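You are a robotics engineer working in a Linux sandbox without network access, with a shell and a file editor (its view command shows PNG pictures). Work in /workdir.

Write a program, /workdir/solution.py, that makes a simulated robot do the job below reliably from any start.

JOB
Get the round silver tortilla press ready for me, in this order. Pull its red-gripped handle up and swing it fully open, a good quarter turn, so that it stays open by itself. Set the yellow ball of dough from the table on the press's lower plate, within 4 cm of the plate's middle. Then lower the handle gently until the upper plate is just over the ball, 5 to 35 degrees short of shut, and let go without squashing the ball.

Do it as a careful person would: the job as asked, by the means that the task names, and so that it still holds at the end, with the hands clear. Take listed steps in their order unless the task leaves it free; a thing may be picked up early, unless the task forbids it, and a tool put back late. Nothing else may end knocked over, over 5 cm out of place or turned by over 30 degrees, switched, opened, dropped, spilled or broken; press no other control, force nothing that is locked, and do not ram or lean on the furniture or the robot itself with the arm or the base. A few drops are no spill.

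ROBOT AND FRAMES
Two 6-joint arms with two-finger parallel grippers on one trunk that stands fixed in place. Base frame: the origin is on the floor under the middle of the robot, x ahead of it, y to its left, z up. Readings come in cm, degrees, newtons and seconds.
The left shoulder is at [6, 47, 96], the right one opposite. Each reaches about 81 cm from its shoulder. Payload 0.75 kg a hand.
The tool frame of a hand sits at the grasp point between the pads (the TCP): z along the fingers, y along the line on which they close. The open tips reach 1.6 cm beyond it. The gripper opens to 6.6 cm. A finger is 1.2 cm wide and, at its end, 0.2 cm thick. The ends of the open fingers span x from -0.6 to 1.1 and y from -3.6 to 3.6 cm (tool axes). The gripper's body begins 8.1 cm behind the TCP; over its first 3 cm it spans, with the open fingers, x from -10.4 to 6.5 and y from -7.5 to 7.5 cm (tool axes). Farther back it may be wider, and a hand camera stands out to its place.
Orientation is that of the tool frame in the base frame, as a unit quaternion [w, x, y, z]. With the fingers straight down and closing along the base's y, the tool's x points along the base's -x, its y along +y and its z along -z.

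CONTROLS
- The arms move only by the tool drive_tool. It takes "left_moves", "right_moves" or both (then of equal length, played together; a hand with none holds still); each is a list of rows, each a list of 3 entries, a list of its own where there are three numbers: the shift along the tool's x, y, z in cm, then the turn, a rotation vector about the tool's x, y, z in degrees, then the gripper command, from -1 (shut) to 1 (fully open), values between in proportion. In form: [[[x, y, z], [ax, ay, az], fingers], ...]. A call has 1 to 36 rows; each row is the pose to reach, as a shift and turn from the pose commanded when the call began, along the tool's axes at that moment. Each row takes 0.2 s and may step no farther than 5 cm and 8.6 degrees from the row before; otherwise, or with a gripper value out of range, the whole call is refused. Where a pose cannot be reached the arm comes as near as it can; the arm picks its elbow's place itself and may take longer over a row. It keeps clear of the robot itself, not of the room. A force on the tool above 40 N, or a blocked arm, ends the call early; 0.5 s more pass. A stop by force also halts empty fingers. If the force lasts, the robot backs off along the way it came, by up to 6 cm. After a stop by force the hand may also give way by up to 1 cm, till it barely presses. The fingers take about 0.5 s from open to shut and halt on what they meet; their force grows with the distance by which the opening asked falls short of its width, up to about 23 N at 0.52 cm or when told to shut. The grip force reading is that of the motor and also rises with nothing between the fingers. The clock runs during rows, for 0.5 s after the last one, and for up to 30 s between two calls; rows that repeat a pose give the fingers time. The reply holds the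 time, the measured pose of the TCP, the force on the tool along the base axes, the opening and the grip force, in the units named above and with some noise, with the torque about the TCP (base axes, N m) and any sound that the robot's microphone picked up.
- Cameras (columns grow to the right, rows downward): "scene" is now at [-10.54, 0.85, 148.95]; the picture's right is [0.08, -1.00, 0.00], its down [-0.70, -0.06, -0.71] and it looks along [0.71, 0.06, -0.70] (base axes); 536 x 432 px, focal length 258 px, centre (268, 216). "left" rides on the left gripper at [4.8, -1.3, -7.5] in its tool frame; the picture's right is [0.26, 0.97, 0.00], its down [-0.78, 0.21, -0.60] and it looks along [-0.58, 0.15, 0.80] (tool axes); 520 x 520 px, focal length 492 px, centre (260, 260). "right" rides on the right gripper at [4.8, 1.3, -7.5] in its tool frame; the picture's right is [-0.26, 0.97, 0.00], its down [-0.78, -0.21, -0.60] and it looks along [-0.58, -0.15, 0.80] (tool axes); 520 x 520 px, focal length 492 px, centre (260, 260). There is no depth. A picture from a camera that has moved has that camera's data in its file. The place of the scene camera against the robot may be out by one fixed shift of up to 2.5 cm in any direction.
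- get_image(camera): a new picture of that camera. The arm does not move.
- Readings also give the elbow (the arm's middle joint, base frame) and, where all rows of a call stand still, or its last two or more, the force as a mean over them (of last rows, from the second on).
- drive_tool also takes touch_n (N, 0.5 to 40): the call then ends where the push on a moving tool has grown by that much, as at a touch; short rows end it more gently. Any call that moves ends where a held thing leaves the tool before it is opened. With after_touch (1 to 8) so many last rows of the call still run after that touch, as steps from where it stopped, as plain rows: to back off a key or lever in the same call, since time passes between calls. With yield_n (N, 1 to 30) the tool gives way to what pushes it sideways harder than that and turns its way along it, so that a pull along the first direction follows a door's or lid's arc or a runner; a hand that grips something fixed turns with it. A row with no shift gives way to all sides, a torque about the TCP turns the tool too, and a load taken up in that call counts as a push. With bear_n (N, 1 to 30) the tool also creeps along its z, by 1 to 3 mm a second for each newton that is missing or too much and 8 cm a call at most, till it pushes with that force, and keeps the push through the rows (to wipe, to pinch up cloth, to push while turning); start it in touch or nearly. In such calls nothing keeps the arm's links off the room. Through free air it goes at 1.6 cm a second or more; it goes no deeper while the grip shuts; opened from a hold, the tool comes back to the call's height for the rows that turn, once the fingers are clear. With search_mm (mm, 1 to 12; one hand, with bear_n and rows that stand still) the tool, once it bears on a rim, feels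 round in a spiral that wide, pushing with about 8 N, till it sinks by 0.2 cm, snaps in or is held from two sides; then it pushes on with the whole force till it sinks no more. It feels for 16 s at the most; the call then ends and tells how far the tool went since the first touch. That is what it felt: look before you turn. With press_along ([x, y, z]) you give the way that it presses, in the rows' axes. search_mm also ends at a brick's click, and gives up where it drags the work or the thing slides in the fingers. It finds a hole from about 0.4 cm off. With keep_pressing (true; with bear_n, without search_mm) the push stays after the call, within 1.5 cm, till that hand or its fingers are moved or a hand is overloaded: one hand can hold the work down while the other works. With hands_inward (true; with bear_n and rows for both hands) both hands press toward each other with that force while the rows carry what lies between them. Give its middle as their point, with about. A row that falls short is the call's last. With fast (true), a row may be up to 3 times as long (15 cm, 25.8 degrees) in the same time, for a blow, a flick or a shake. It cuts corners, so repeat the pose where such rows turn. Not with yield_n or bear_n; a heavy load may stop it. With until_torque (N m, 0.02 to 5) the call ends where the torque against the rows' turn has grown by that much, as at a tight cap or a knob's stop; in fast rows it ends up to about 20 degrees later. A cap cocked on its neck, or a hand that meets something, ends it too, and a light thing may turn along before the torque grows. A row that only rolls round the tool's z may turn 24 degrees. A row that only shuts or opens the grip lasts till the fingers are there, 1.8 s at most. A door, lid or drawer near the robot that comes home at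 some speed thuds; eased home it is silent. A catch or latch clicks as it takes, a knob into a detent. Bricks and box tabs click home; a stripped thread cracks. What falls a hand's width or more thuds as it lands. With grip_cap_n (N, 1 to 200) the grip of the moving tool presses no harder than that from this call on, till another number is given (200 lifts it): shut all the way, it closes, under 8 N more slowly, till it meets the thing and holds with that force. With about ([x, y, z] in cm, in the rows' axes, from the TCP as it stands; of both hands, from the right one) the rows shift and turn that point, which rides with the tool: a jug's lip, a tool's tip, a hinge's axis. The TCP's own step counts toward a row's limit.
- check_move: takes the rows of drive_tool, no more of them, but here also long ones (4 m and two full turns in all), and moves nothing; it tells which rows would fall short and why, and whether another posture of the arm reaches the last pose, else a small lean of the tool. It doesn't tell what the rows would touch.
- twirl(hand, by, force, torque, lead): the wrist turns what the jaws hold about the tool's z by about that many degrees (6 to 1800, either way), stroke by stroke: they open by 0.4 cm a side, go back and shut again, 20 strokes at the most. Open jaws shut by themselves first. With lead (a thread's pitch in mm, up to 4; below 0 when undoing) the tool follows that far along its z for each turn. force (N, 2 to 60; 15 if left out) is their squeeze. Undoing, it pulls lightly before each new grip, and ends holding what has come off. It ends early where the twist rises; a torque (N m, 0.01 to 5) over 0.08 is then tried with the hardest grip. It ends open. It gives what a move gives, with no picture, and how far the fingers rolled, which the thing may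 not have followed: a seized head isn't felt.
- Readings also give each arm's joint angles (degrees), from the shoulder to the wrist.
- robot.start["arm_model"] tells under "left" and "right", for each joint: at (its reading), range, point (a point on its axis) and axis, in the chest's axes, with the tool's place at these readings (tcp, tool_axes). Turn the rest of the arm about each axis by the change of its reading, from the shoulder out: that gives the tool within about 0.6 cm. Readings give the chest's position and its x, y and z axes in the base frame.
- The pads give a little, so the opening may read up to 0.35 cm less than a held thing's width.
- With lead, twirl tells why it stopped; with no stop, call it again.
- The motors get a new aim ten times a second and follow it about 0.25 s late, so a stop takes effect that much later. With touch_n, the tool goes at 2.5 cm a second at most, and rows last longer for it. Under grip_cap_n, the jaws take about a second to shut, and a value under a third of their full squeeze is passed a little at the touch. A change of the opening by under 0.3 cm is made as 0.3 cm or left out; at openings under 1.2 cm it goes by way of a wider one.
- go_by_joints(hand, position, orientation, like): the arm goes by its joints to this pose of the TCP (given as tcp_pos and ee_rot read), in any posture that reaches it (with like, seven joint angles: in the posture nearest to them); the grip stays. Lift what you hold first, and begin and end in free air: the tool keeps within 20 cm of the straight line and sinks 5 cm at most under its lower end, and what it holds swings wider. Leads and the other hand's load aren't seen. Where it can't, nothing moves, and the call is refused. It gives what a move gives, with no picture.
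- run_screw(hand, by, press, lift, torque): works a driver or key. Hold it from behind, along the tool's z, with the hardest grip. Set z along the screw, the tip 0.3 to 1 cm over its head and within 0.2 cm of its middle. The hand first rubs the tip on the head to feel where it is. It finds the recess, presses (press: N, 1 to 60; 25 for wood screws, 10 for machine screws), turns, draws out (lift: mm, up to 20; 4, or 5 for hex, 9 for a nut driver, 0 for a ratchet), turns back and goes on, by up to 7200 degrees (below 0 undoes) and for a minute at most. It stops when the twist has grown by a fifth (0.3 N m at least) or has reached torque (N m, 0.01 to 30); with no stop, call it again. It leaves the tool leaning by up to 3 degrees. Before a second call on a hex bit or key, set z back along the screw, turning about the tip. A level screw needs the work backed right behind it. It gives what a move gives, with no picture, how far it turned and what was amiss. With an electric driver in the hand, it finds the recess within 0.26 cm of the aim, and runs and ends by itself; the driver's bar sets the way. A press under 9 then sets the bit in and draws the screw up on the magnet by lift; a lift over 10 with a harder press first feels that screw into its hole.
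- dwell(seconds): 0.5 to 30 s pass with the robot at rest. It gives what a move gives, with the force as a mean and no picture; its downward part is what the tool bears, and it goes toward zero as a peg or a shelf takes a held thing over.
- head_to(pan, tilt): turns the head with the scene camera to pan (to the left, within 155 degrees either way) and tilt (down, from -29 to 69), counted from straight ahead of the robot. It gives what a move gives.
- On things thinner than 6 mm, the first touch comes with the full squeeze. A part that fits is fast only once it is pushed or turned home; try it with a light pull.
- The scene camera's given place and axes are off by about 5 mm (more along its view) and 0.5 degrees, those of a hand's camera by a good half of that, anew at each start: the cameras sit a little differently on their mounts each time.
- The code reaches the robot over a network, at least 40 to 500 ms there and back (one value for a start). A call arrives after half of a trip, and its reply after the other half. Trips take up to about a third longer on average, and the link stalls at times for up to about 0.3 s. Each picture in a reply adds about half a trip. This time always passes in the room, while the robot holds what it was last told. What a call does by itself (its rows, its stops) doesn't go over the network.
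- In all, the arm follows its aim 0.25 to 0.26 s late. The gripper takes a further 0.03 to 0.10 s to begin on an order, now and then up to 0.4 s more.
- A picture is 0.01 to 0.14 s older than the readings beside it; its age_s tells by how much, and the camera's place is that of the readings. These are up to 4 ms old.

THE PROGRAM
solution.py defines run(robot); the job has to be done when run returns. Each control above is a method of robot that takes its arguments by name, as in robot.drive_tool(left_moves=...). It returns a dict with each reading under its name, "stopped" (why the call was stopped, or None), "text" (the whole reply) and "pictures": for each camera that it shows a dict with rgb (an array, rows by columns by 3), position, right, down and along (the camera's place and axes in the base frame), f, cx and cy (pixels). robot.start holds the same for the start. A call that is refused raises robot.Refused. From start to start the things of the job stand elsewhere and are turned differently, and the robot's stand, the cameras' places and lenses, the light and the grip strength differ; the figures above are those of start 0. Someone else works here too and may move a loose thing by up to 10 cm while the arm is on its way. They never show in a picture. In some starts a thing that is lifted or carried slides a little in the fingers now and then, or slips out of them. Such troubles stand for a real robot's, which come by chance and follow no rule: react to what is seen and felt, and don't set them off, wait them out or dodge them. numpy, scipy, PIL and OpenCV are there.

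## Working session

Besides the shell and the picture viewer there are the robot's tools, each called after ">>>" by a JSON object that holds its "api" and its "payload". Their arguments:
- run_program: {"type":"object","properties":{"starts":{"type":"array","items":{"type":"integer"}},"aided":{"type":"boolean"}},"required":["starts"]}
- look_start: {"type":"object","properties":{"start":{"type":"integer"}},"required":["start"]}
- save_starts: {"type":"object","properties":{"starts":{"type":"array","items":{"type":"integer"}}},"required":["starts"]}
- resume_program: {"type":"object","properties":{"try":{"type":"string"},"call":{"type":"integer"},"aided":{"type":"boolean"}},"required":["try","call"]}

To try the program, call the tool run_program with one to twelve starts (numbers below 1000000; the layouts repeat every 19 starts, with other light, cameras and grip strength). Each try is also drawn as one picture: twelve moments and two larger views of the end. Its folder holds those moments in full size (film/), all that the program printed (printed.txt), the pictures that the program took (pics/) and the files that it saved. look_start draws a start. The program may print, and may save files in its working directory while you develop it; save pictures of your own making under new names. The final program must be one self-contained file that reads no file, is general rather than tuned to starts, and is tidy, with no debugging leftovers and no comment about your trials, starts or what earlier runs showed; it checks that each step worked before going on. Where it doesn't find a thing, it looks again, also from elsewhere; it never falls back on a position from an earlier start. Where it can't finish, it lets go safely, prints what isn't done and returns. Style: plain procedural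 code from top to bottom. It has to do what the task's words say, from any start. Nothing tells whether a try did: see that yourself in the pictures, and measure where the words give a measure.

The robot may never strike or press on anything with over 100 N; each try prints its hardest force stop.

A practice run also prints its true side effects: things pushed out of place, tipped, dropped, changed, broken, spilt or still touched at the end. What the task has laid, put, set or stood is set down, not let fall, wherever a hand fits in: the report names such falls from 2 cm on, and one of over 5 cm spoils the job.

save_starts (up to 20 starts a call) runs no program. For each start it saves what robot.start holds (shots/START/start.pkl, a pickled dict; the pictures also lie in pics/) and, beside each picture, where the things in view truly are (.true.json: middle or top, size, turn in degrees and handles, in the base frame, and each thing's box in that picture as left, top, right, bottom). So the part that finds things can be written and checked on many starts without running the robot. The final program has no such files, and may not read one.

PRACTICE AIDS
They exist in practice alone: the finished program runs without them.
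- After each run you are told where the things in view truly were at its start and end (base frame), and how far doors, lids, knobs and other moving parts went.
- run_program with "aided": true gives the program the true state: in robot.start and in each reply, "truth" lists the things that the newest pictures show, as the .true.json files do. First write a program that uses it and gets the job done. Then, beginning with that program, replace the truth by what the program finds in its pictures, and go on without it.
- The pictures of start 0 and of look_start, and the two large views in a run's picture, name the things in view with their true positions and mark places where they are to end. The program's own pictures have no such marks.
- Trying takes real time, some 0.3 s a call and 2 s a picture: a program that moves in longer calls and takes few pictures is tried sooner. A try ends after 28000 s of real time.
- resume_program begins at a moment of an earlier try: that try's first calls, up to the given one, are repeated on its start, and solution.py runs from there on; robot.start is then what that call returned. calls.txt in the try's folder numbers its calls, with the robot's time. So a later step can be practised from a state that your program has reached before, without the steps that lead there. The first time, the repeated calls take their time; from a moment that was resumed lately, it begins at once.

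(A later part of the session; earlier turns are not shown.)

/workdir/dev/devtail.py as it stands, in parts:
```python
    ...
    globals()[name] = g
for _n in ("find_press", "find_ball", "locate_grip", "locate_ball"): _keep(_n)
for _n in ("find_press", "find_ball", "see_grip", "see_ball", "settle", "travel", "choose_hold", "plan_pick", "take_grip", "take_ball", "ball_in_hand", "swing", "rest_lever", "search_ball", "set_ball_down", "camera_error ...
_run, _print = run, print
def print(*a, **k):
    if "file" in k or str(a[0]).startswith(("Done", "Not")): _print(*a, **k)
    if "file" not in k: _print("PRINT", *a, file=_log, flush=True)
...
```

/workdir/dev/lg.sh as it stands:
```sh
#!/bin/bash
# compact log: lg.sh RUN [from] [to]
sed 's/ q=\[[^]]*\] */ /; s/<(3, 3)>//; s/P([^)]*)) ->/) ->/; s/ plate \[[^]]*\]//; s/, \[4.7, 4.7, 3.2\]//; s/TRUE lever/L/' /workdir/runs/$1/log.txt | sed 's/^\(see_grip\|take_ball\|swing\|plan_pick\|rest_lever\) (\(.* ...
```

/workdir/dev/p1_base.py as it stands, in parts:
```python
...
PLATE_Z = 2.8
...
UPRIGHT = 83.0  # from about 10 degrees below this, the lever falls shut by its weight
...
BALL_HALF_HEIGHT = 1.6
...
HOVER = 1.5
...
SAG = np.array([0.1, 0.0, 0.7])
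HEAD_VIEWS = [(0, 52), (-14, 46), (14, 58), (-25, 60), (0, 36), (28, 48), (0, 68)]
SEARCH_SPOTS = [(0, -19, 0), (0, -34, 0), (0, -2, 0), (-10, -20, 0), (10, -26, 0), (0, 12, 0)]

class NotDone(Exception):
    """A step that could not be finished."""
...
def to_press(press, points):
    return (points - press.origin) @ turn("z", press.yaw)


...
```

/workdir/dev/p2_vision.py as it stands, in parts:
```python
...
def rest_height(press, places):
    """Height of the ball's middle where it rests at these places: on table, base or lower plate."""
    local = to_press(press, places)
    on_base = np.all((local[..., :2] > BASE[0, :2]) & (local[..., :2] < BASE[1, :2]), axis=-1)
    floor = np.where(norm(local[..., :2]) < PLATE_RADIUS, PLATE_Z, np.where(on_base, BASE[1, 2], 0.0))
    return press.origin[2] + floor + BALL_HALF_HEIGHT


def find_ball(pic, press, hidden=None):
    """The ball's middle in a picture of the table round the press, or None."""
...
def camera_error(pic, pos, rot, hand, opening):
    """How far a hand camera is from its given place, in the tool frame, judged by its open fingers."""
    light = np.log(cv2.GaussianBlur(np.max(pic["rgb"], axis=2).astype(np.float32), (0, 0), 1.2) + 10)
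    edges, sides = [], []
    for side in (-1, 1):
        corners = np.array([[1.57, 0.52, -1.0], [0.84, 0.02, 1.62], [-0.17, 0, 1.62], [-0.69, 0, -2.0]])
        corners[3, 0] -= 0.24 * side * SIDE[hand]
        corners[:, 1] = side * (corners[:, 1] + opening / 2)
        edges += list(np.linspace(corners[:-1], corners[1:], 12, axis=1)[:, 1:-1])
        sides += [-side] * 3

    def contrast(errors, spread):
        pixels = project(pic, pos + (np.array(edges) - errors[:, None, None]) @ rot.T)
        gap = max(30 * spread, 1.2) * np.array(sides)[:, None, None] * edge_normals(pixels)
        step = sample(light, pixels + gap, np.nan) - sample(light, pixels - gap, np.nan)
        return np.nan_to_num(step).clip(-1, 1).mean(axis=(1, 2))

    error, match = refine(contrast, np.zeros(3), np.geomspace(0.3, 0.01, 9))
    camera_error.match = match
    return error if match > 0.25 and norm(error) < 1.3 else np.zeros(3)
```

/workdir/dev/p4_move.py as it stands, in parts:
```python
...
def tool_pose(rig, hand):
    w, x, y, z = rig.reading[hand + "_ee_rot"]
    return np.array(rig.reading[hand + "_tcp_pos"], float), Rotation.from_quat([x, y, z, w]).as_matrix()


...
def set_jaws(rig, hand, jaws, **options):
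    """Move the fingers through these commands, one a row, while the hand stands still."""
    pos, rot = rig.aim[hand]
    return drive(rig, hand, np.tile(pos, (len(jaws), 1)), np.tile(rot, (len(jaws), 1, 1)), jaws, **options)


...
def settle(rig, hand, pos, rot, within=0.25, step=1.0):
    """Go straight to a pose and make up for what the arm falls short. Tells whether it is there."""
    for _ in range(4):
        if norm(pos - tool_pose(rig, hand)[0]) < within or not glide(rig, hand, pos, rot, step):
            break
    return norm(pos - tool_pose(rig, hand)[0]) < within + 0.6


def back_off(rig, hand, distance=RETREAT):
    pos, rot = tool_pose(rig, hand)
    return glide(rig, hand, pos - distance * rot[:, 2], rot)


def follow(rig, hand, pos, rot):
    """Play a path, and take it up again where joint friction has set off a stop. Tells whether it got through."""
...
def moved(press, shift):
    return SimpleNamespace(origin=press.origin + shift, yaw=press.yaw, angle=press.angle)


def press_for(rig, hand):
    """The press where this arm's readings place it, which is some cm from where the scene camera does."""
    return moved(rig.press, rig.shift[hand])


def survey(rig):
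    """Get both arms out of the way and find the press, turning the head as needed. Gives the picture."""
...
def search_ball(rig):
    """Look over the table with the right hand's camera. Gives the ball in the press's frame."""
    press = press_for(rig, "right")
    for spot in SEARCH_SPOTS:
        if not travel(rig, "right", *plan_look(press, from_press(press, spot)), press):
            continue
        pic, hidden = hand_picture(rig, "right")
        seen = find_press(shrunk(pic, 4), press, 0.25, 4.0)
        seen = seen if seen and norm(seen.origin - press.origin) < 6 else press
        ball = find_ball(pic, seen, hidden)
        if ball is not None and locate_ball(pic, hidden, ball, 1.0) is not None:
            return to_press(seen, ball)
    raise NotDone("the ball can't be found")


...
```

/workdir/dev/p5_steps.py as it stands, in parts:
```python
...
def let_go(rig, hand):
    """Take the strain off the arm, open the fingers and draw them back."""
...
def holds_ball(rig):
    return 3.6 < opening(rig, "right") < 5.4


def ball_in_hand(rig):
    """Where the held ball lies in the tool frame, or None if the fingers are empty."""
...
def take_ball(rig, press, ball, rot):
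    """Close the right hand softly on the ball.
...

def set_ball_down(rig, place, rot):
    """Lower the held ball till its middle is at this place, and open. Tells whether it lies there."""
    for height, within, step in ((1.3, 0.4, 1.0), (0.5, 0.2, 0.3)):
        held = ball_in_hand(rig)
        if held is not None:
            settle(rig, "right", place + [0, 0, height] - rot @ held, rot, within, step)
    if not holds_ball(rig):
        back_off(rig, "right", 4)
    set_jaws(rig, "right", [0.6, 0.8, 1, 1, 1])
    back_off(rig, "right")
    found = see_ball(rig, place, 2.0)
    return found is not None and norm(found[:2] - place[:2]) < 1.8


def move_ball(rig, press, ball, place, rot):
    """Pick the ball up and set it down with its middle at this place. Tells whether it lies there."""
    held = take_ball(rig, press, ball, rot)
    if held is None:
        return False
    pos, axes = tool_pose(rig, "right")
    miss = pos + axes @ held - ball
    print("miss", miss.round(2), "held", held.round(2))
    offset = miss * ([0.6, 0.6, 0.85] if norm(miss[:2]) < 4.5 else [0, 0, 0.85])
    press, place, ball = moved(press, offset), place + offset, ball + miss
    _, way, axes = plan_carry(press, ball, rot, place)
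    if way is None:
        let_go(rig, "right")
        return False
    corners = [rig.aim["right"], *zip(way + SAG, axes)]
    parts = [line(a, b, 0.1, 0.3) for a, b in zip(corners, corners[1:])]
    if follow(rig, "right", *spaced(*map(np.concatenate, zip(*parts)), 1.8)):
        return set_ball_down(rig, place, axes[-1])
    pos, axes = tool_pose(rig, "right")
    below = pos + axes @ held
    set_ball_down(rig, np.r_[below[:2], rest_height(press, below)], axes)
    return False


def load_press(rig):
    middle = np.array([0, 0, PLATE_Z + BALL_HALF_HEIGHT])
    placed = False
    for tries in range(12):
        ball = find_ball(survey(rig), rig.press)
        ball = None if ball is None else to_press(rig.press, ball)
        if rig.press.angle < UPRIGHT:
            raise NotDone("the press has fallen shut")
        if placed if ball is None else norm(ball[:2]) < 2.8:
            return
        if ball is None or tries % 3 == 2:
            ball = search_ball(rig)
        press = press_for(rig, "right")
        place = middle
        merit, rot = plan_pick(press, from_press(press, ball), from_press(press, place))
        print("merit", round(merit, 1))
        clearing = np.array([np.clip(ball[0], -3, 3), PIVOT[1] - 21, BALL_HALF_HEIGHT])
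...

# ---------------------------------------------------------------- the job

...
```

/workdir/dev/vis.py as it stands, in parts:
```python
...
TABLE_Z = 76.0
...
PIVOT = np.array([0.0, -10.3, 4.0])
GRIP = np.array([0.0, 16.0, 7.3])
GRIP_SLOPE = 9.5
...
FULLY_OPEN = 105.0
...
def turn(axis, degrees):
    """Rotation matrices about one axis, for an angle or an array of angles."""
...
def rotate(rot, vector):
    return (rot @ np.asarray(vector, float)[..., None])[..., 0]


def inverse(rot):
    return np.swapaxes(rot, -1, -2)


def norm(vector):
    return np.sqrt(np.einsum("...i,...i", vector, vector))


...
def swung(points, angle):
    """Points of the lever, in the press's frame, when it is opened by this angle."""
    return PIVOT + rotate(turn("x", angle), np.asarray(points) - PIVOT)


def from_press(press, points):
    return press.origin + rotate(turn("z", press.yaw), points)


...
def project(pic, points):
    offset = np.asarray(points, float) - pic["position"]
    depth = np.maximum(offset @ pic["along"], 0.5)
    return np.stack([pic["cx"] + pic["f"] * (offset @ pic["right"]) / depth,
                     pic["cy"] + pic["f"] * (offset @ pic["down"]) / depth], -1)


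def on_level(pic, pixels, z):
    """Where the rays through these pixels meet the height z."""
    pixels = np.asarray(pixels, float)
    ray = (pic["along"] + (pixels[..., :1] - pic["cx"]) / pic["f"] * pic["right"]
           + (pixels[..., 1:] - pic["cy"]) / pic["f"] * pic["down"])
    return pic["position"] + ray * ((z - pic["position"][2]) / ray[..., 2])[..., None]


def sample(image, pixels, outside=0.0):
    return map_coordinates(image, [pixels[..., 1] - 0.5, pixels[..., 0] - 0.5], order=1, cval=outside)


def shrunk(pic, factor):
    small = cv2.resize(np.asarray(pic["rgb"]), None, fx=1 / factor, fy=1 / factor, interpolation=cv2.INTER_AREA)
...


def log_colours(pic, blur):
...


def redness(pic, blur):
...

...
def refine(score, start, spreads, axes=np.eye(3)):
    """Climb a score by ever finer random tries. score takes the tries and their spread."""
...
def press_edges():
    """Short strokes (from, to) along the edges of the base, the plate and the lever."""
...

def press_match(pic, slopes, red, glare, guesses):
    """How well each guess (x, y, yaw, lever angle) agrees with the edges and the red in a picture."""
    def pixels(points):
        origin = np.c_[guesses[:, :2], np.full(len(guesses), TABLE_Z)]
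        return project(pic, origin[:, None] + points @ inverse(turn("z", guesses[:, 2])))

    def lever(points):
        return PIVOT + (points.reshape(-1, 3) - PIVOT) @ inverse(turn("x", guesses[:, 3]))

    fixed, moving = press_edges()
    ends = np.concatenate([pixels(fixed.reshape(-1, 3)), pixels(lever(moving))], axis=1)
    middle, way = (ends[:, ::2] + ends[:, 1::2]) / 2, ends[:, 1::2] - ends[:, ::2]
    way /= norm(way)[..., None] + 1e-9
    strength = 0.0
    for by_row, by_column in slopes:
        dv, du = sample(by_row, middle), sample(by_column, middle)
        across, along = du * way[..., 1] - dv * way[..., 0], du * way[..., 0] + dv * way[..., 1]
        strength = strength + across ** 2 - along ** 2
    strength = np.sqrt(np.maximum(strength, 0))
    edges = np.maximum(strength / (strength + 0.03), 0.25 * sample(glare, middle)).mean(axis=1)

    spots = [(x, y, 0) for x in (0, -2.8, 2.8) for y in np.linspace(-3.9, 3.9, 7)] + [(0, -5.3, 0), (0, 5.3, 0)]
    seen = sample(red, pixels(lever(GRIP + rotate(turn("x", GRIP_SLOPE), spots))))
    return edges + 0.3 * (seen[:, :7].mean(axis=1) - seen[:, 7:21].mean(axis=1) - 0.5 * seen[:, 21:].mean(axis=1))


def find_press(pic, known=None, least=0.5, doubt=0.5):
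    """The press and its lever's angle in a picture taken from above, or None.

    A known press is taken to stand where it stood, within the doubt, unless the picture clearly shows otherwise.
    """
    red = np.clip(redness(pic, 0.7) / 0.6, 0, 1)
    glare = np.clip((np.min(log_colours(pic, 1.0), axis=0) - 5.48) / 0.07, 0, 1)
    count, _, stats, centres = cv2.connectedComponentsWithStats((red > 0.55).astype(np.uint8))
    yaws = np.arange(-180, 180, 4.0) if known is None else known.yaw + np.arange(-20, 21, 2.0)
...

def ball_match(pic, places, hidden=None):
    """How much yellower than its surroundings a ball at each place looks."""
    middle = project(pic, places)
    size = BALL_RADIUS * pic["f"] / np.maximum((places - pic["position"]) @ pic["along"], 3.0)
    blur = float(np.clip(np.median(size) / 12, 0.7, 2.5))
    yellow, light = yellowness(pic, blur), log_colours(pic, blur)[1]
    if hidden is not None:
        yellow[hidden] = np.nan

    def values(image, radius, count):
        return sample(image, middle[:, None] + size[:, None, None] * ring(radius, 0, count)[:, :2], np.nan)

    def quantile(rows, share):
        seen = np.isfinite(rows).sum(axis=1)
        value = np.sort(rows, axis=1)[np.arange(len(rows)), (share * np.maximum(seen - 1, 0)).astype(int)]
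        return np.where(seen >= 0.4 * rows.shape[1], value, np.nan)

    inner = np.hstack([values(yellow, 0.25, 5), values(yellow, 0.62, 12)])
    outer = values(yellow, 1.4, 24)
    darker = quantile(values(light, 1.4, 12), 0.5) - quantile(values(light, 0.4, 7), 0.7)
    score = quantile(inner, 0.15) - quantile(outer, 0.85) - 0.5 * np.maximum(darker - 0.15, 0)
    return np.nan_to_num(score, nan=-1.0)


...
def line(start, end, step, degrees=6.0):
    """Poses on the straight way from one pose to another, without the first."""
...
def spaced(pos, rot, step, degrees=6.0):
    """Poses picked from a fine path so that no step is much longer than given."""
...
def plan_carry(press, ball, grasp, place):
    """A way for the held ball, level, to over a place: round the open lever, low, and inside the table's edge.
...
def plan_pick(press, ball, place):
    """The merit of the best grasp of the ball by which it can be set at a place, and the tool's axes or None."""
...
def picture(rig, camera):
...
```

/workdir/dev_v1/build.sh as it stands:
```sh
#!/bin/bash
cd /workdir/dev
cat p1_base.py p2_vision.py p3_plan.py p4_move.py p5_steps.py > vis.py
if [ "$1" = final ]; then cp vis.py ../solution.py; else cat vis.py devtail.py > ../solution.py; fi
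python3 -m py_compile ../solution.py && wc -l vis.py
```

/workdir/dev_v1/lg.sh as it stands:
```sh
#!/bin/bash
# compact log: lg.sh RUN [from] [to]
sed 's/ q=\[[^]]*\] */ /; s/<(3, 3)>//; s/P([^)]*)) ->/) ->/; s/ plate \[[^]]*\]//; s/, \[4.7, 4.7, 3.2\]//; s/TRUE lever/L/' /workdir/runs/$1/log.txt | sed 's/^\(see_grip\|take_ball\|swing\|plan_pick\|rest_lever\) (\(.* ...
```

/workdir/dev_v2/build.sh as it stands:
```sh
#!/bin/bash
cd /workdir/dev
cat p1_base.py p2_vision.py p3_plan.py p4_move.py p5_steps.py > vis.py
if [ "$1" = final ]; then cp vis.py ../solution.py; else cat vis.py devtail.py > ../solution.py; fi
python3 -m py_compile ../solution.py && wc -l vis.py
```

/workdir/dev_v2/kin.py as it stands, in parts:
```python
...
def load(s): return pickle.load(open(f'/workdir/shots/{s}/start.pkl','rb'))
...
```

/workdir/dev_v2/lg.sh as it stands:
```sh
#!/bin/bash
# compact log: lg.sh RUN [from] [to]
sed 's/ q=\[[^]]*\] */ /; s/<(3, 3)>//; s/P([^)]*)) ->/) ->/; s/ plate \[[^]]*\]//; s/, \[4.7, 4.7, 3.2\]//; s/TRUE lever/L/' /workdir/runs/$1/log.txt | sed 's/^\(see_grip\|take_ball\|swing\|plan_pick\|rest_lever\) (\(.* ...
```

View /tmp/m.png

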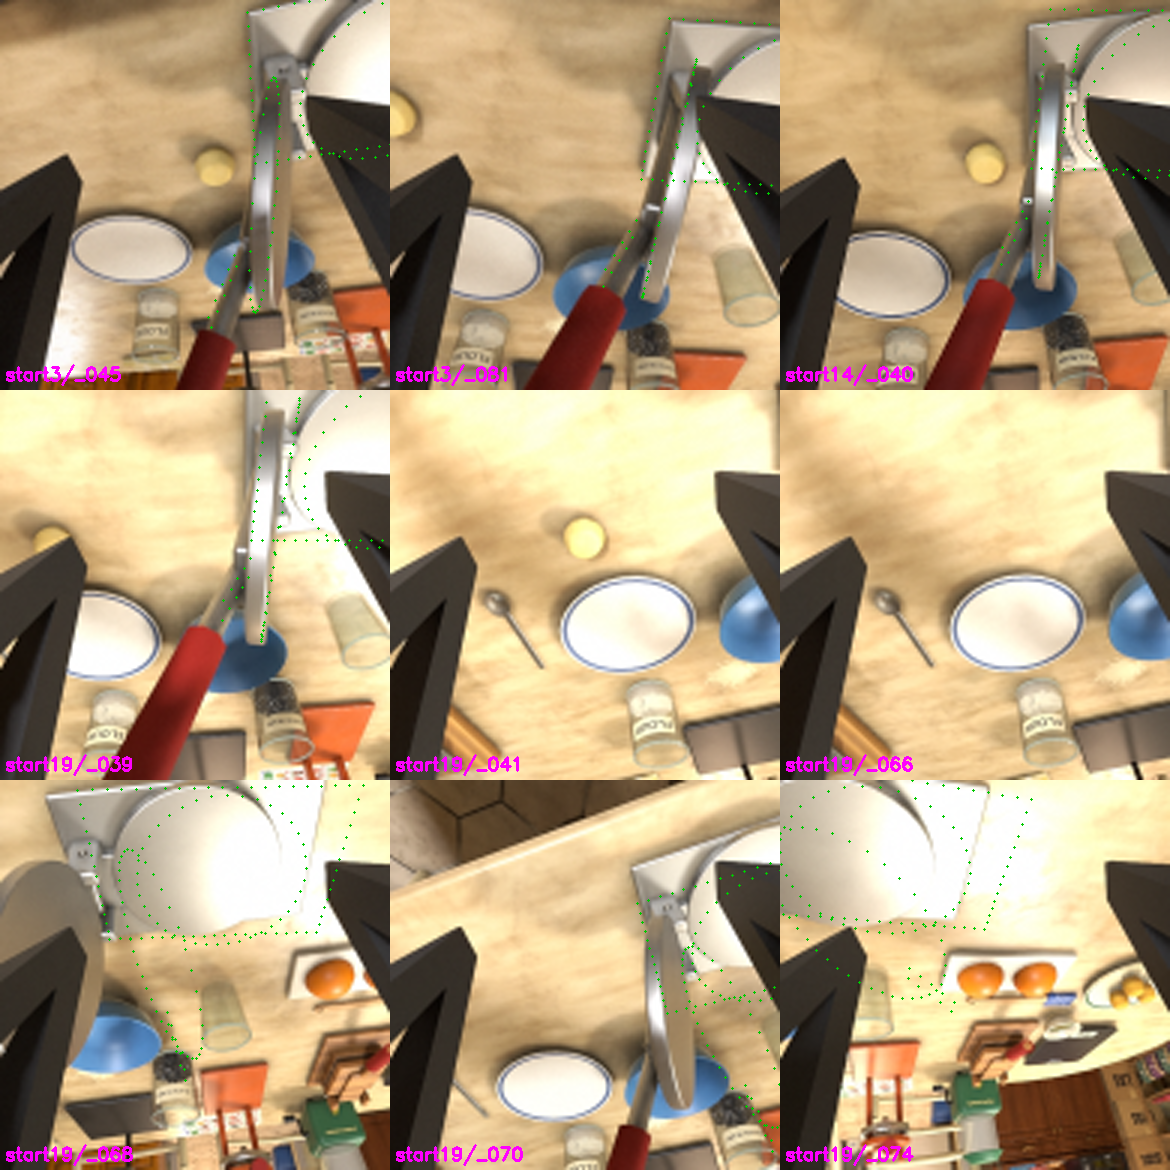

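```bash
cd /workdir/dev && for r in 011_start19 012_start19; do echo == $r; ./lg.sh $r | grep -E "pic scene|^find_ball|left the tool|^set_ball|search_ball|PRINT (Done|Not)" | cut -c1-200; done; python3 pk.py 4 390 ../runs/01[23]_start19/find_ball_0{3,6}*.pkl ../runs/012_start19/find_ball_1*.pkl; ls ../runs/012_start19/find_ball*
```

```text
== 011_start19
   #4 pic scene | L (-0.0, [43.0, -10.3, 80.0], [43.0, 16.0, 83.3]) ball ([50.5, -34.7, 77.6], 0)
   #6 pic scene | L (-0.0, [43.0, -10.3, 80.0], [43.0, 16.0, 83.3]) ball ([50.5, -34.7, 77.6], 0)
   #8 pic scene | L (-0.0, [43.0, -10.3, 80.0], [43.0, 16.0, 83.3]) ball ([50.5, -34.7, 77.6], 0)
   #10 pic scene | L (-0.0, [43.0, -10.3, 80.0], [43.0, 16.0, 83.3]) ball ([50.5, -34.7, 77.6], 0)
PRINT Not done: neither hand can move the handle that far
== 012_start19
   #4 pic scene | L (-0.0, [43.0, -10.3, 80.0], [43.0, 16.0, 83.3]) ball ([50.5, -34.7, 77.6], 0)
   #15 pic scene | L (79.5, [43.0, -10.3, 80.0], [43.0, -8.8, 106.5]) ball ([50.5, -34.7, 77.6], 0)
   #17 pic scene | L (84.4, [43.0, -10.3, 80.0], [43.0, -11.0, 106.5]) ball ([50.5, -34.7, 77.6], 0)
   #19 pic scene | L (85.3, [43.0, -10.3, 80.0], [43.0, -11.4, 106.5]) ball ([50.5, -34.7, 77.6], 0)
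   #25 pic scene | L (85.4, [43.0, -10.3, 80.0], [43.0, -11.4, 106.5]) ball ([50.5, -34.7, 77.6], 0)
   #37 pic scene | L (93.0, [43.1, -10.3, 80.2], [43.8, -14.9, 106.3]) ball ([50.5, -34.7, 77.6], 0)
   #39 pic scene | L (98.3, [43.2, -10.3, 80.4], [44.4, -17.3, 105.9]) ball ([50.5, -34.7, 77.6], 0)
   #45 pic scene | L (98.8, [43.0, -10.3, 80.0], [43.0, -17.6, 105.5]) ball ([50.5, -34.7, 77.6], 0)
   #46 pic scene | L (98.8, [43.0, -10.3, 80.0], [43.0, -17.6, 105.5]) ball ([50.5, -34.7, 77.6], 0)
find_ball () -> None
find_ball (P([41.81, -0.5, 76.0] yaw 10.4 ang 102.4 0.34) <(520, 520)>) -> None
find_ball (P([42.71, 0.13, 76.07] yaw 8.3 ang 101.3 []) <(520, 520)>) -> [48.91, -34.47, 77.67]
search_ball () -> [1.14, -35.13, 1.6]
   #58 pic scene | L (98.8, [43.0, -10.3, 80.0], [43.0, -17.6, 105.5]) ball ([53.4, -25.4, 77.6], 0)
find_ball () -> None
find_ball (P([42.29, -0.46, 76.0] yaw 10.8 ang 102.3 0.34) <(520, 520)>) -> [52.54, -26.03, 77.6]
search_ball () -> [5.28, -27.04, 1.6]
   #74 t=148.5 right n=22 p=[44.7, -27.88, 81.32] F=[1.3, -0.3, 0.0] w=1.72 g=0.1 stopped in row 10 (right hand): the held thing left the tool; the commanded pose is now the measured one ['stopped in 
set_ball_down ( [44.97, -27.89, 78.01] ) -> False
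   #80 pic scene | L (98.8, [43.0, -10.3, 80.0], [43.0, -17.6, 105.5]) ball ([49.7, -26.0, 77.6], 0)
find_ball () -> [46.92, -26.83, 77.6]
find_ball (P([41.6, -0.62, 76.0] yaw 10.8 ang 102.1 0.34) <(520, 520)>) -> [49.11, -27.42, 77.6]
search_ball () -> [2.34, -27.73, 1.6]
   #93 t=184.0 right n=22 p=[45.49, -28.25, 81.39] F=[0.3, -1.2, 2.5] w=2.38 g=0.2 stopped in row 7 (right hand): the held thing left the tool; the commanded pose is now the measured one ['stopped in 
set_ball_down ( [45.6, -28.32, 78.06] ) -> False
   #99 pic scene | L (98.8, [43.0, -10.3, 80.0], [43.0, -17.6, 105.5]) ball ([49.1, -26.6, 77.6], 0)
find_ball () -> None
find_ball (P([41.41, -0.63, 76.0] yaw 10.7 ang 102.0 0.35) <(520, 520)>) -> [48.53, -27.87, 77.6]
search_ball () -> [1.93, -28.09, 1.6]
set_ball_down ( [44.14, 0.0, 80.88] ) -> True
   #123 pic scene | L (98.8, [43.0, -10.3, 80.0], [43.0, -17.6, 105.5]) ball ([43.2, 1.4, 80.4], 0)
find_ball () -> None
   #159 pic scene | L (14.7, [43.0, -10.3, 80.0], [43.0, 14.3, 89.9]) plate None ball None
PRINT Done: the ball is on the plate and the handle rests 14 degrees short of shut.
../runs/012_start19/find_ball_046.pkl
../runs/012_start19/find_ball_048.pkl
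../runs/012_start19/find_ball_050.pkl
../runs/012_start19/find_ball_058.pkl
../runs/012_start19/find_ball_060.pkl
../runs/012_start19/find_ball_080.pkl
../runs/012_start19/find_ball_082.pkl
../runs/012_start19/find_ball_099.pkl
../runs/012_start19/find_ball_101.pkl
../runs/012_start19/find_ball_123.pkl
```

```bash
cd /workdir/dev && python3 pk.py 3 400 ../runs/012_start19/find_ball_{046,123}.pkl $(ls ../runs/013_start9/find_ball_*.pkl | tail -1)
```

```text
(no output)
```

View /tmp/m.png

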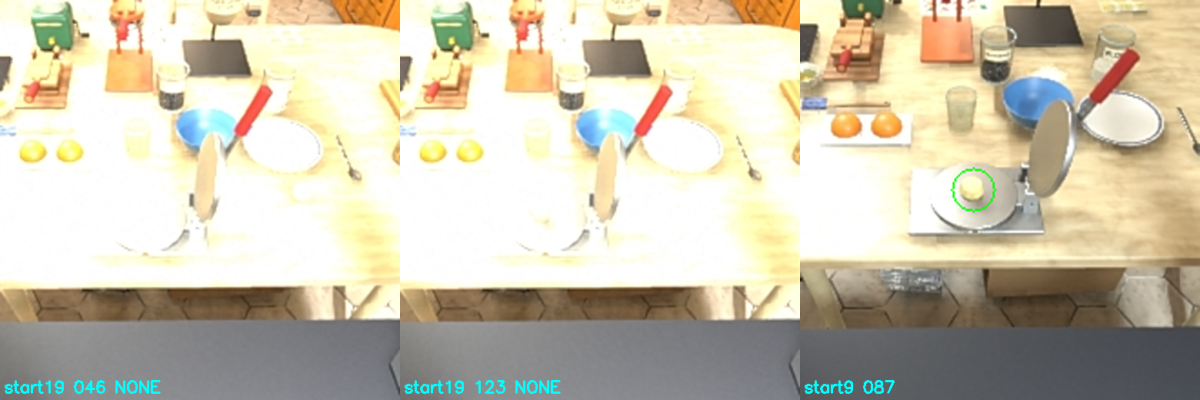

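```bash
cd /workdir/dev && ls ../runs/011_start19/pics; grep head_to ../runs/011_start19/log.txt; python3 - <<'E'
import glob,cv2,numpy as np
fs=['../shots/19/pics/000_scene.png']+sorted(glob.glob('../runs/011_start19/pics/*scene.png'))
ims=[cv2.imread(f) for f in fs][:6]
for f,i in zip(fs,ims): print(f,i.mean().round(1),(i.min(axis=2)>250).mean().round(3))
while len(ims)%3: ims.append(ims[0]*0)
cv2.imwrite('/tmp/m.png',np.vstack([np.hstack(ims[i:i+3]) for i in range(0,len(ims),3)]))
print()
for s in list(range(26))+list(range(27,40)):
    i=cv2.imread(f'../shots/{s}/pics/000_scene.png'); print(s,i.mean().round(0),(i.min(axis=2)>250).mean().round(3),end=' | ')
E
```

```text
000_left.json
000_left.png
000_right.json
000_right.png
000_scene.json
000_scene.png
005_scene.json
005_scene.png
007_scene.json
007_scene.png
009_scene.json
009_scene.png
011_scene.json
011_scene.png
   #3 head_to {'pan': 0, 'tilt': 52}
   #5 head_to {'pan': -14, 'tilt': 46}
   #7 head_to {'pan': 14, 'tilt': 58}
   #9 head_to {'pan': -25, 'tilt': 60}
../shots/19/pics/000_scene.png 162.3 0.121
../runs/011_start19/pics/000_scene.png 162.3 0.121
../runs/011_start19/pics/005_scene.png 169.3 0.123
../runs/011_start19/pics/007_scene.png 175.4 0.132
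../runs/011_start19/pics/009_scene.png 180.6 0.166
../runs/011_start19/pics/011_scene.png 184.8 0.217

0 92.0 0.001 | 1 108.0 0.004 | 2 118.0 0.001 | 3 97.0 0.001 | 4 99.0 0.005 | 5 98.0 0.001 | 6 91.0 0.0 | 7 124.0 0.005 | 8 107.0 0.001 | 9 124.0 0.026 | 10 104.0 0.0 | 11 94.0 0.002 | 12 107.0 0.014 | 13 89.0 0.0 | 14 108.0 0.0 | 15 104.0 0.0 | 16 104.0 0.0 | 17 103.0 0.0 | 18 105.0 0.002 | 19 162.0 0.121 | 20 100.0 0.002 | 21 101.0 0.001 | 22 94.0 0.0 | 23 96.0 0.0 | 24 91.0 0.0 | 25 116.0 0.001 | 27 111.0 0.001 | 28 112.0 0.002 | 29 112.0 0.0 | 30 135.0 0.016 | 31 95.0 0.001 | 32 88.0 0.0 | 33 93.0 0.0 | 34 98.0 0.0 | 35 98.0 0.002 | 36 115.0 0.001 | 37 118.0 0.003 | 38 120.0 0.003 | 39 99.0 0.003 | 
```

View /tmp/m.png

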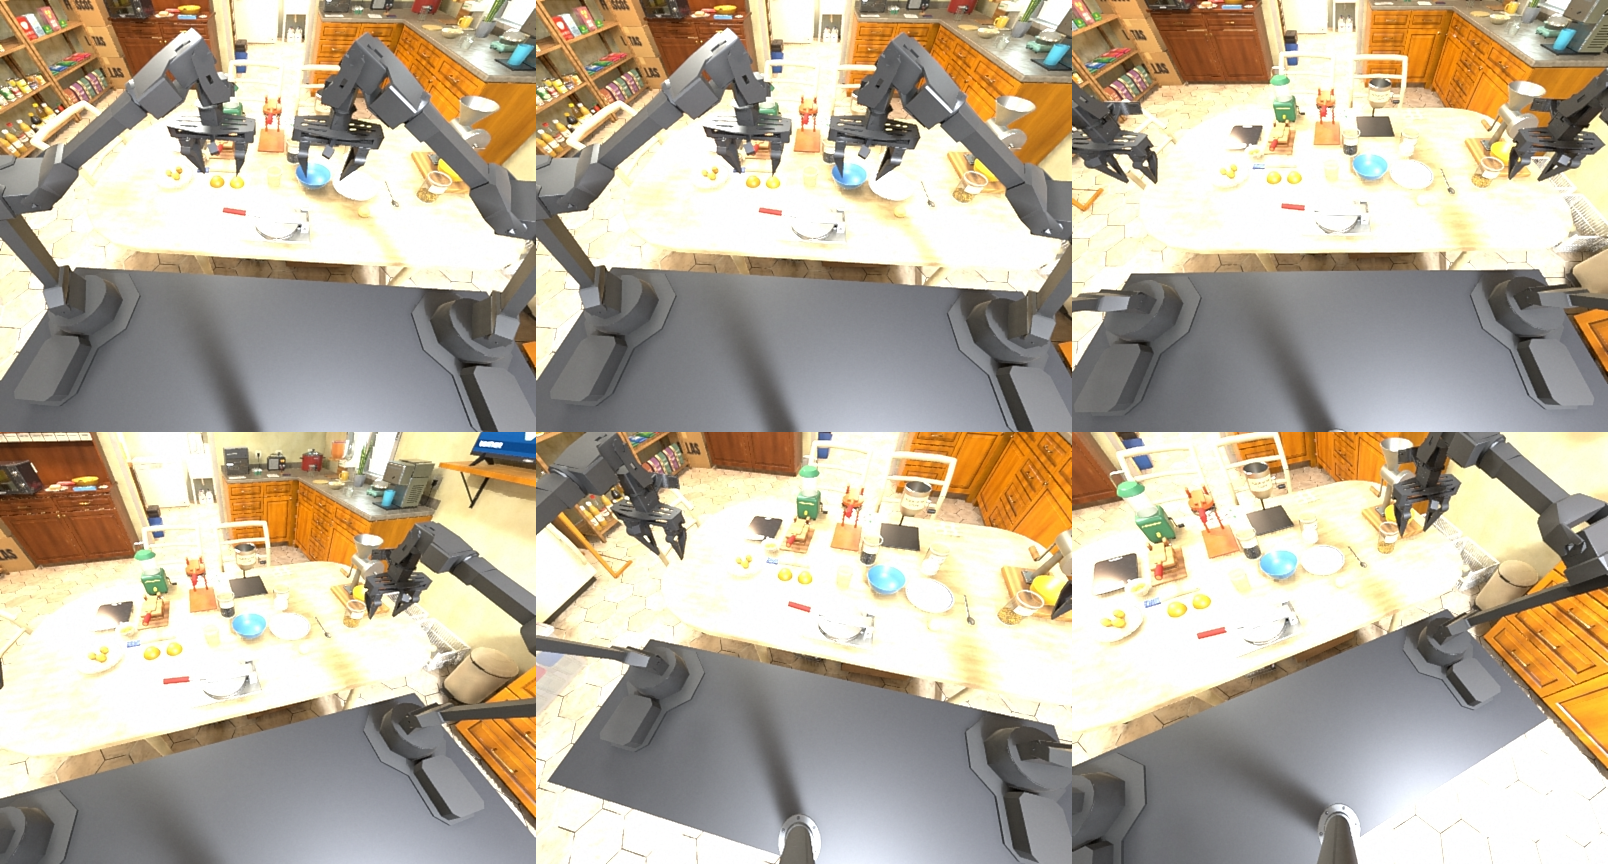

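```bash
cd /workdir/dev && cp -r /workdir/dev /workdir/dev_v3 2>/dev/null; python3 - <<'E'
s=open('p2_vision.py').read()
old=s[s.index('def press_match('):s.index('def ball_match(')]
new='''def press_clues(pic, blur):
    """Pictures of what tells the press: slopes of light and colour, redness, and glare that hides edges."""
    r, g, b = log_colours(pic, blur)
    red = np.clip(redness(pic, 0.7) / 0.6, 0, 1)
    glare = np.clip((np.min(log_colours(pic, 1.0), axis=0) - 5.48) / 0.07, 0, 1)
    return [np.gradient(0.6 * g), np.gradient(1.5 * (r - b))], red, glare


def press_match(pic, clues, guesses):
    """How well each guess (x, y, yaw, lever angle) agrees with the edges and the red in a picture."""
    def pixels(points):
        origin = np.c_[guesses[:, :2], np.full(len(guesses), TABLE_Z)]
        return project(pic, origin[:, None] + points @ inverse(turn("z", guesses[:, 2])))

    def lever(points):
        return PIVOT + (points.reshape(-1, 3) - PIVOT) @ inverse(turn("x", guesses[:, 3]))

    slopes, red, glare = clues
    fixed, moving = press_edges()
    ends = np.concatenate([pixels(fixed.reshape(-1, 3)), pixels(lever(moving))], axis=1)
    middle, way = (ends[:, ::2] + ends[:, 1::2]) / 2, ends[:, 1::2] - ends[:, ::2]
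    way /= norm(way)[..., None] + 1e-9
    strength = 0.0
    for by_row, by_column in slopes:
        dv, du = sample(by_row, middle), sample(by_column, middle)
        across, along = du * way[..., 1] - dv * way[..., 0], du * way[..., 0] + dv * way[..., 1]
        strength = strength + across ** 2 - along ** 2
    strength = np.sqrt(np.maximum(strength, 0))
    edges = np.maximum(strength / (strength + 0.03), 0.25 * sample(glare, middle)).mean(axis=1)

    spots = [(x, y, 0) for x in (0, -2.8, 2.8) for y in np.linspace(-3.9, 3.9, 7)] + [(0, -5.3, 0), (0, 5.3, 0)]
    seen = sample(red, pixels(lever(GRIP + rotate(turn("x", GRIP_SLOPE), spots))))
    return edges + 0.3 * (seen[:, :7].mean(axis=1) - seen[:, 7:21].mean(axis=1) - 0.5 * seen[:, 21:].mean(axis=1))


def find_press(pic, known=None):
    """The press and its lever's angle in a picture of the scene camera, or None.

    A known press is taken to stand where it stood, unless the picture clearly shows otherwise.
    """
    coarse, fine = press_clues(pic, 1.5), press_clues(pic, 0.9)
    count, _, stats, centres = cv2.connectedComponentsWithStats((fine[1] > 0.55).astype(np.uint8))
    yaws = np.arange(-180, 180, 4.0) if known is None else known.yaw + np.arange(-20, 21, 2.0)
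    angles = np.arange(0, FULLY_OPEN + 1, 7.5 if known is None else 2.5)
    yaw, angle = (grid.ravel() for grid in np.meshgrid(yaws, angles))
    grip = rotate(turn("z", yaw), swung(GRIP, angle))
    guesses = [np.empty((0, 4))]
    if known is not None:
        guesses.append(np.c_[np.tile(known.origin[:2], (len(yaw), 1)), yaw, angle])
    for i in range(1, count):
        origin = on_level(pic, centres[i] + 0.5, TABLE_Z + grip[:, 2]) - grip
        area = stats[i, cv2.CC_STAT_AREA] * (norm(origin + grip - pic["position"]) / pic["f"]) ** 2
        likely = (area > 7) & (area < 60) & (abs(origin[:, 0] - 42) < 22) & (abs(origin[:, 1]) < 25)
        if known is not None:
            likely &= norm(origin[:, :2] - known.origin[:2]) < 15
        guesses.append(np.c_[origin[:, :2], yaw, angle][likely])
    guesses = np.vstack(guesses)
    if not len(guesses):
        return None

    def match(tries, _, clues=fine):
        beyond = np.maximum(abs(tries[:, 3] - FULLY_OPEN / 2) - FULLY_OPEN / 2 - 2, 0)
        score = press_match(pic, clues, tries) - 0.01 * beyond
        if known is None:
            return score
        turned = np.maximum(abs(tries[:, 2] - known.yaw) - 0.5, 0)
        shifted = np.maximum(norm(tries[:, :2] - known.origin[:2]) - 0.5, 0)
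        return score - np.minimum(0.02 * turned + 0.05 * shifted, 0.12) - 0.008 * turned

    ranked = guesses[np.argsort(-match(guesses, None, coarse))]
    fits = [refine(match, guess, np.geomspace(1.0, 0.08, 7), np.diag([0.7, 0.7, 2, 2.5])) for guess in ranked[:4]]
    (x, y, yaw, angle), score = max(fits, key=lambda fit: fit[1])
    if score < 0.5:
        return None
    if known is not None and abs(yaw - known.yaw) < 3:
        yaw = known.yaw
    return SimpleNamespace(origin=np.array([x, y, TABLE_Z]), yaw=yaw, angle=angle if angle > 4 else 0.0)


def locate_press(pic, press):
    """The press where a hand camera sees it, given where it is expected; or None."""
    pic = shrunk(pic, 4)
    clues, steps = press_clues(pic, 1.0), np.arange(-5, 5.1, 0.4)
    guesses = [*press.origin[:2], press.yaw, press.angle] + np.array(
        list(itertools.product(steps, steps, (-4, 0, 4), [0])))
    scores = press_match(pic, clues, guesses)
    (x, y, yaw, _), score = refine(lambda tries, _: press_match(pic, clues, tries), guesses[np.argmax(scores)],
                                   np.geomspace(1.0, 0.1, 5), np.diag([0.3, 0.3, 1.5, 0]))
    print(round(score, 2), round(np.median(scores), 2))
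    if score < np.median(scores) + 0.12:
        return None
    return SimpleNamespace(origin=np.array([x, y, TABLE_Z]), yaw=yaw, angle=press.angle)


'''
s=s.replace(old,new)
open('p2_vision.py','w').write(s)
E
./build.sh; cat > t_lp.py <<'E'
import glob,pickle,numpy as np,cv2,sys
from vis import *
fs=['012_start3/find_press_045','012_start3/find_press_081','013_start14/find_press_040']+['013_start19/find_press_0%d'%i for i in (39,41,66,68,70,74)]
ims=[]
for f in fs:
    n,a,r,T=pickle.load(open('../runs/'+f.replace('press','ball')+'.pkl','rb'))
    _,a0,_,_=pickle.load(open('../runs/'+f+'.pkl','rb'))
    pic=a[0];k=a0[1];k.yaw=0.;im=cv2.resize(np.ascontiguousarray(pic['rgb']),(390,390),interpolation=cv2.INTER_AREA)
    r=locate_press(pic,k)
    print(f,k.origin.round(1),r and (r.origin.round(1),round(r.yaw,1)))
    if r:
        fx,m=press_edges()
        for u in project(pic,from_press(r,np.vstack([fx[:,0],swung(m[:,0],r.angle)])))*.75: cv2.circle(im,tuple(int(v) for v in u),1,(0,200,0),-1)
    cv2.putText(im,f[4:].replace('find_press',''),(5,380),0,.6,(255,0,255),2);ims.append(im)
cv2.imwrite('/tmp/m.png',np.vstack([np.hstack(ims[i:i+3]) for i in (0,3,6)])[:,:,::-1])
E
python3 t_lp.py
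```

```text
1185 vis.py
0.39 0.18
012_start3/find_press_045 [34.5  0.1 74.3] (array([33.7, -0.7, 76. ]), np.float64(-6.2))
0.47 0.19
012_start3/find_press_081 [34.6  0.3 74.3] (array([32.7,  0.2, 76. ]), np.float64(-2.7))
0.53 0.21
013_start14/find_press_040 [39.  1. 76.] (array([36.1, -0.3, 76. ]), np.float64(4.7))
0.44 0.2
013_start19/find_press_039 [45.6  0.8 76.5] (array([43.5,  0.5, 76. ]), np.float64(-4.4))
0.04 0.0
013_start19/find_press_041 [45.6  0.8 76.5] None
0.04 0.0
013_start19/find_press_066 [45.5  0.8 76.5] None
0.42 0.23
013_start19/find_press_068 [45.5  0.8 76.5] (array([42.3, -1.1, 76. ]), np.float64(7.4))
0.42 0.2
013_start19/find_press_070 [45.5  0.8 76.5] (array([41.2,  1. , 76. ]), np.float64(0.6))
0.21 0.12
013_start19/find_press_074 [45.5  0.8 76.5] None
```

View /tmp/m.png

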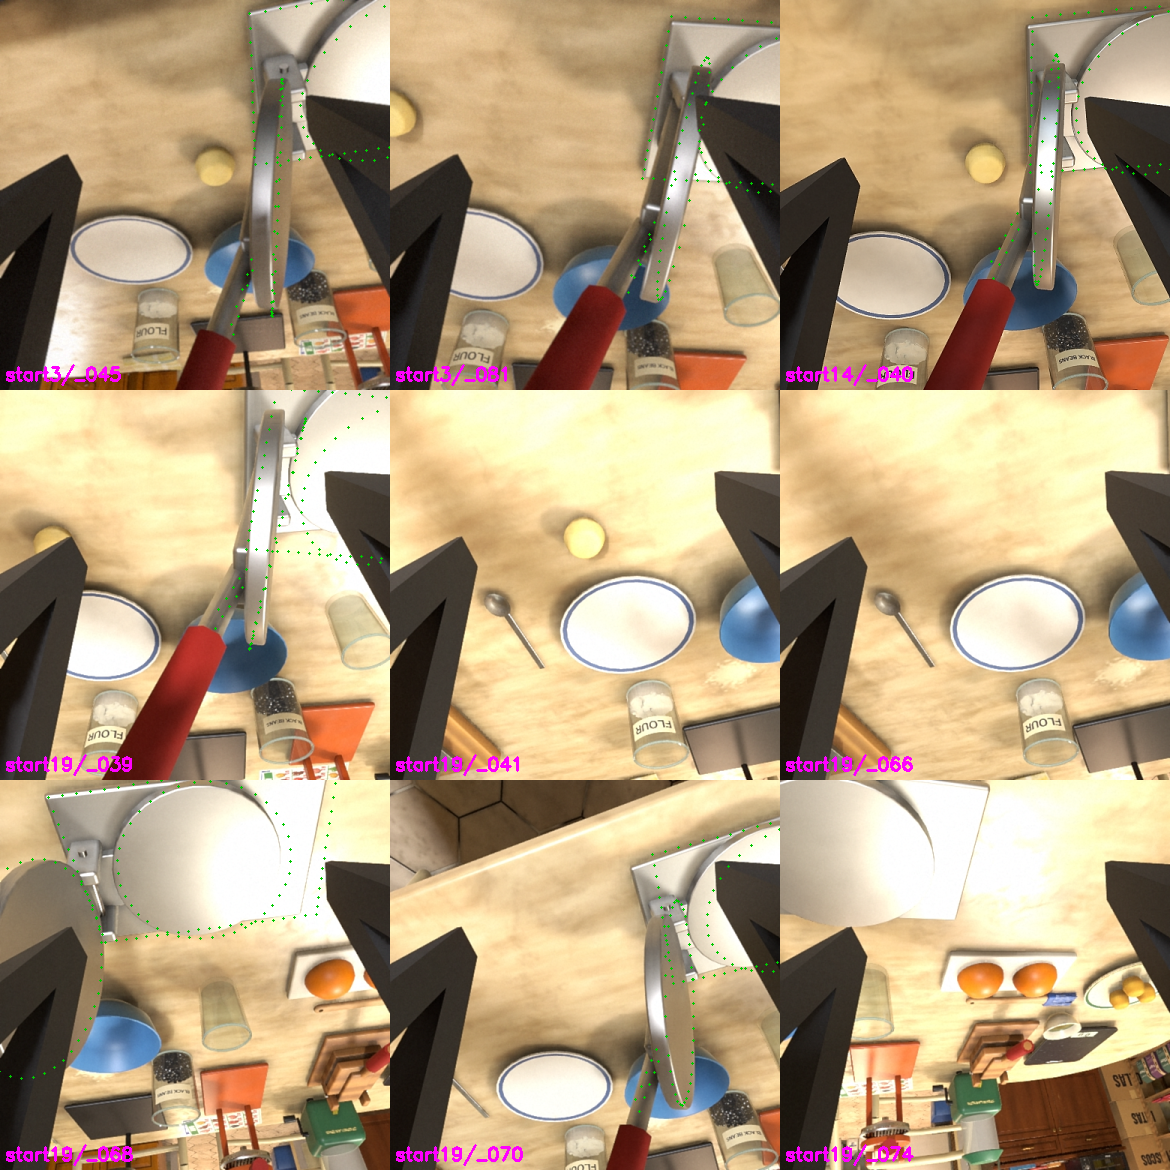

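```bash
cd /workdir/dev && python3 - <<'E'
s=open('p2_vision.py').read()
s=s.replace('''    (x, y, yaw, _), score = refine(lambda tries, _: press_match(pic, clues, tries), guesses[np.argmax(scores)],
                                   np.geomspace(1.0, 0.1, 5), np.diag([0.3, 0.3, 1.5, 0]))
    print(round(score, 2), round(np.median(scores), 2))
    if score < np.median(scores) + 0.12:
        return None
    return SimpleNamespace(origin=np.array([x, y, TABLE_Z]), yaw=yaw, angle=press.angle)
''','''    (x, y, _, _), score = refine(lambda tries, _: press_match(pic, clues, tries), guesses[np.argmax(scores)],
                                 np.geomspace(1.0, 0.1, 5), np.diag([0.3, 0.3, 1.5, 0]))
    if score < np.median(scores) + 0.12:
        return None
    return SimpleNamespace(origin=np.array([x, y, TABLE_Z]), yaw=press.yaw, angle=press.angle)
''')
s=s.replace("    camera_error.match = match\n","")
open('p2_vision.py','w').write(s)

s=open('p1_base.py').read()
s=s.replace("SEARCH_SPOTS = [(0, -19, 0), (0, -34, 0), (0, -2, 0), (-10, -20, 0), (10, -26, 0), (0, 12, 0)]",
"SEARCH_SPOTS = [(0, -2, 0), (0, -19, 0), (0, -34, 0), (-10, -20, 0), (10, -26, 0), (0, -45, 0), (0, 12, 0)]")
open('p1_base.py','w').write(s)

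s=open('p4_move.py').read()
s=s.replace('''    press = press_for(rig, "right")
    for spot in SEARCH_SPOTS:''','''    press = seen = press_for(rig, "right")
    for spot in SEARCH_SPOTS:''')
s=s.replace('''        seen = find_press(shrunk(pic, 4), press, 0.25, 4.0)
        seen = seen if seen and norm(seen.origin - press.origin) < 6 else press
''','''        seen = locate_press(pic, press) or seen
''')
open('p4_move.py','w').write(s)

s=open('p5_steps.py').read()
old=s[s.index('def move_ball('):s.index('# ---------------------------------------------------------------- the job')]
new='''def move_ball(rig, press, ball, place, rot):
    """Pick the ball up and set it down with its middle at this place, or else on the way there.

    Where the hand finds the ball tells by how much the arm's readings are off, and so corrects the place.
    """
    held = take_ball(rig, press, ball, rot)
    if held is None:
        return
    pos, axes = tool_pose(rig, "right")
    miss = pos + axes @ held - ball
    print("miss", miss.round(2), "held", held.round(2))
    offset = miss * ([0.6, 0.6, 0.85] if norm(miss[:2]) < 4.5 else [0, 0, 0.85])
    press, place, ball = moved(press, offset), place + offset, ball + miss
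    carry = plan_carry(press, ball, rot, place)
    if carry is None:
        let_go(rig, "right")
        return
    _, way, axes = carry
    corners = [rig.aim["right"], *zip(way + SAG, axes)]
    parts = [line(a, b, 0.1, 0.3) for a, b in zip(corners, corners[1:])]
    if follow(rig, "right", *spaced(*map(np.concatenate, zip(*parts)), 1.8)):
        set_ball_down(rig, place, axes[-1])
    else:
        pos, axes = tool_pose(rig, "right")
        below = pos + axes @ held
        set_ball_down(rig, np.r_[below[:2], rest_height(press, below)], axes)


def load_press(rig):
    """Move the ball till it is seen on the plate. From beside the hinge it first goes to a clearing."""
    for tries in range(12):
        ball = find_ball(survey(rig), rig.press)
        if rig.press.angle < UPRIGHT:
            raise NotDone("the press has fallen shut")
        ball = search_ball(rig) if ball is None or tries % 3 == 2 else to_press(rig.press, ball)
        if norm(ball[:2]) < 2.8:
            return
        press = press_for(rig, "right")
        clearing = [np.clip(ball[0], -3, 3), PIVOT[1] - 21, BALL_HALF_HEIGHT]
        ball, place, clearing = from_press(press, [ball, [0, 0, PLATE_Z + BALL_HALF_HEIGHT], clearing])
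        merit, rot = plan_pick(press, ball, place)
        if merit < -2.2 and norm(clearing - ball) > 5:
            other_merit, other = plan_pick(press, ball, clearing)
            if other_merit > merit + 1.8:
                place, rot = clearing, other
        if rot is None:
            raise NotDone("the ball is out of reach")
        move_ball(rig, press, ball, place, rot)
    raise NotDone("the ball isn't on the plate")


'''
s=s.replace(old,new)
old=s[s.index('def set_ball_down('):s.index('def move_ball(')]
new='''def set_ball_down(rig, place, rot):
    """Lower the held ball till its middle is at this place, open the fingers and draw them back."""
    for height, within, step in ((HOVER, 0.4, 1.0), (0.5, 0.2, 0.3)):
        held = ball_in_hand(rig)
        if held is not None:
            settle(rig, "right", place + [0, 0, height] - rot @ held, rot, within, step)
    if not holds_ball(rig):
        back_off(rig, "right", 4)
    set_jaws(rig, "right", [0.6, 0.8, 1, 1, 1])
    back_off(rig, "right")


'''
s=s.replace(old,new)
open('p5_steps.py','w').write(s)
E
sed -i 's/"find_press", "find_ball", "see_grip"/"find_press", "locate_press", "find_ball", "see_grip"/; s/for _n in ("find_press", "find_ball", "locate_grip", "locate_ball"): _keep/for _n in ("find_press", "locate_press", "find_ball", "locate_grip", "locate_ball"): _keep/' devtail.py; ./build.sh
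```

```text
1180 vis.py
```

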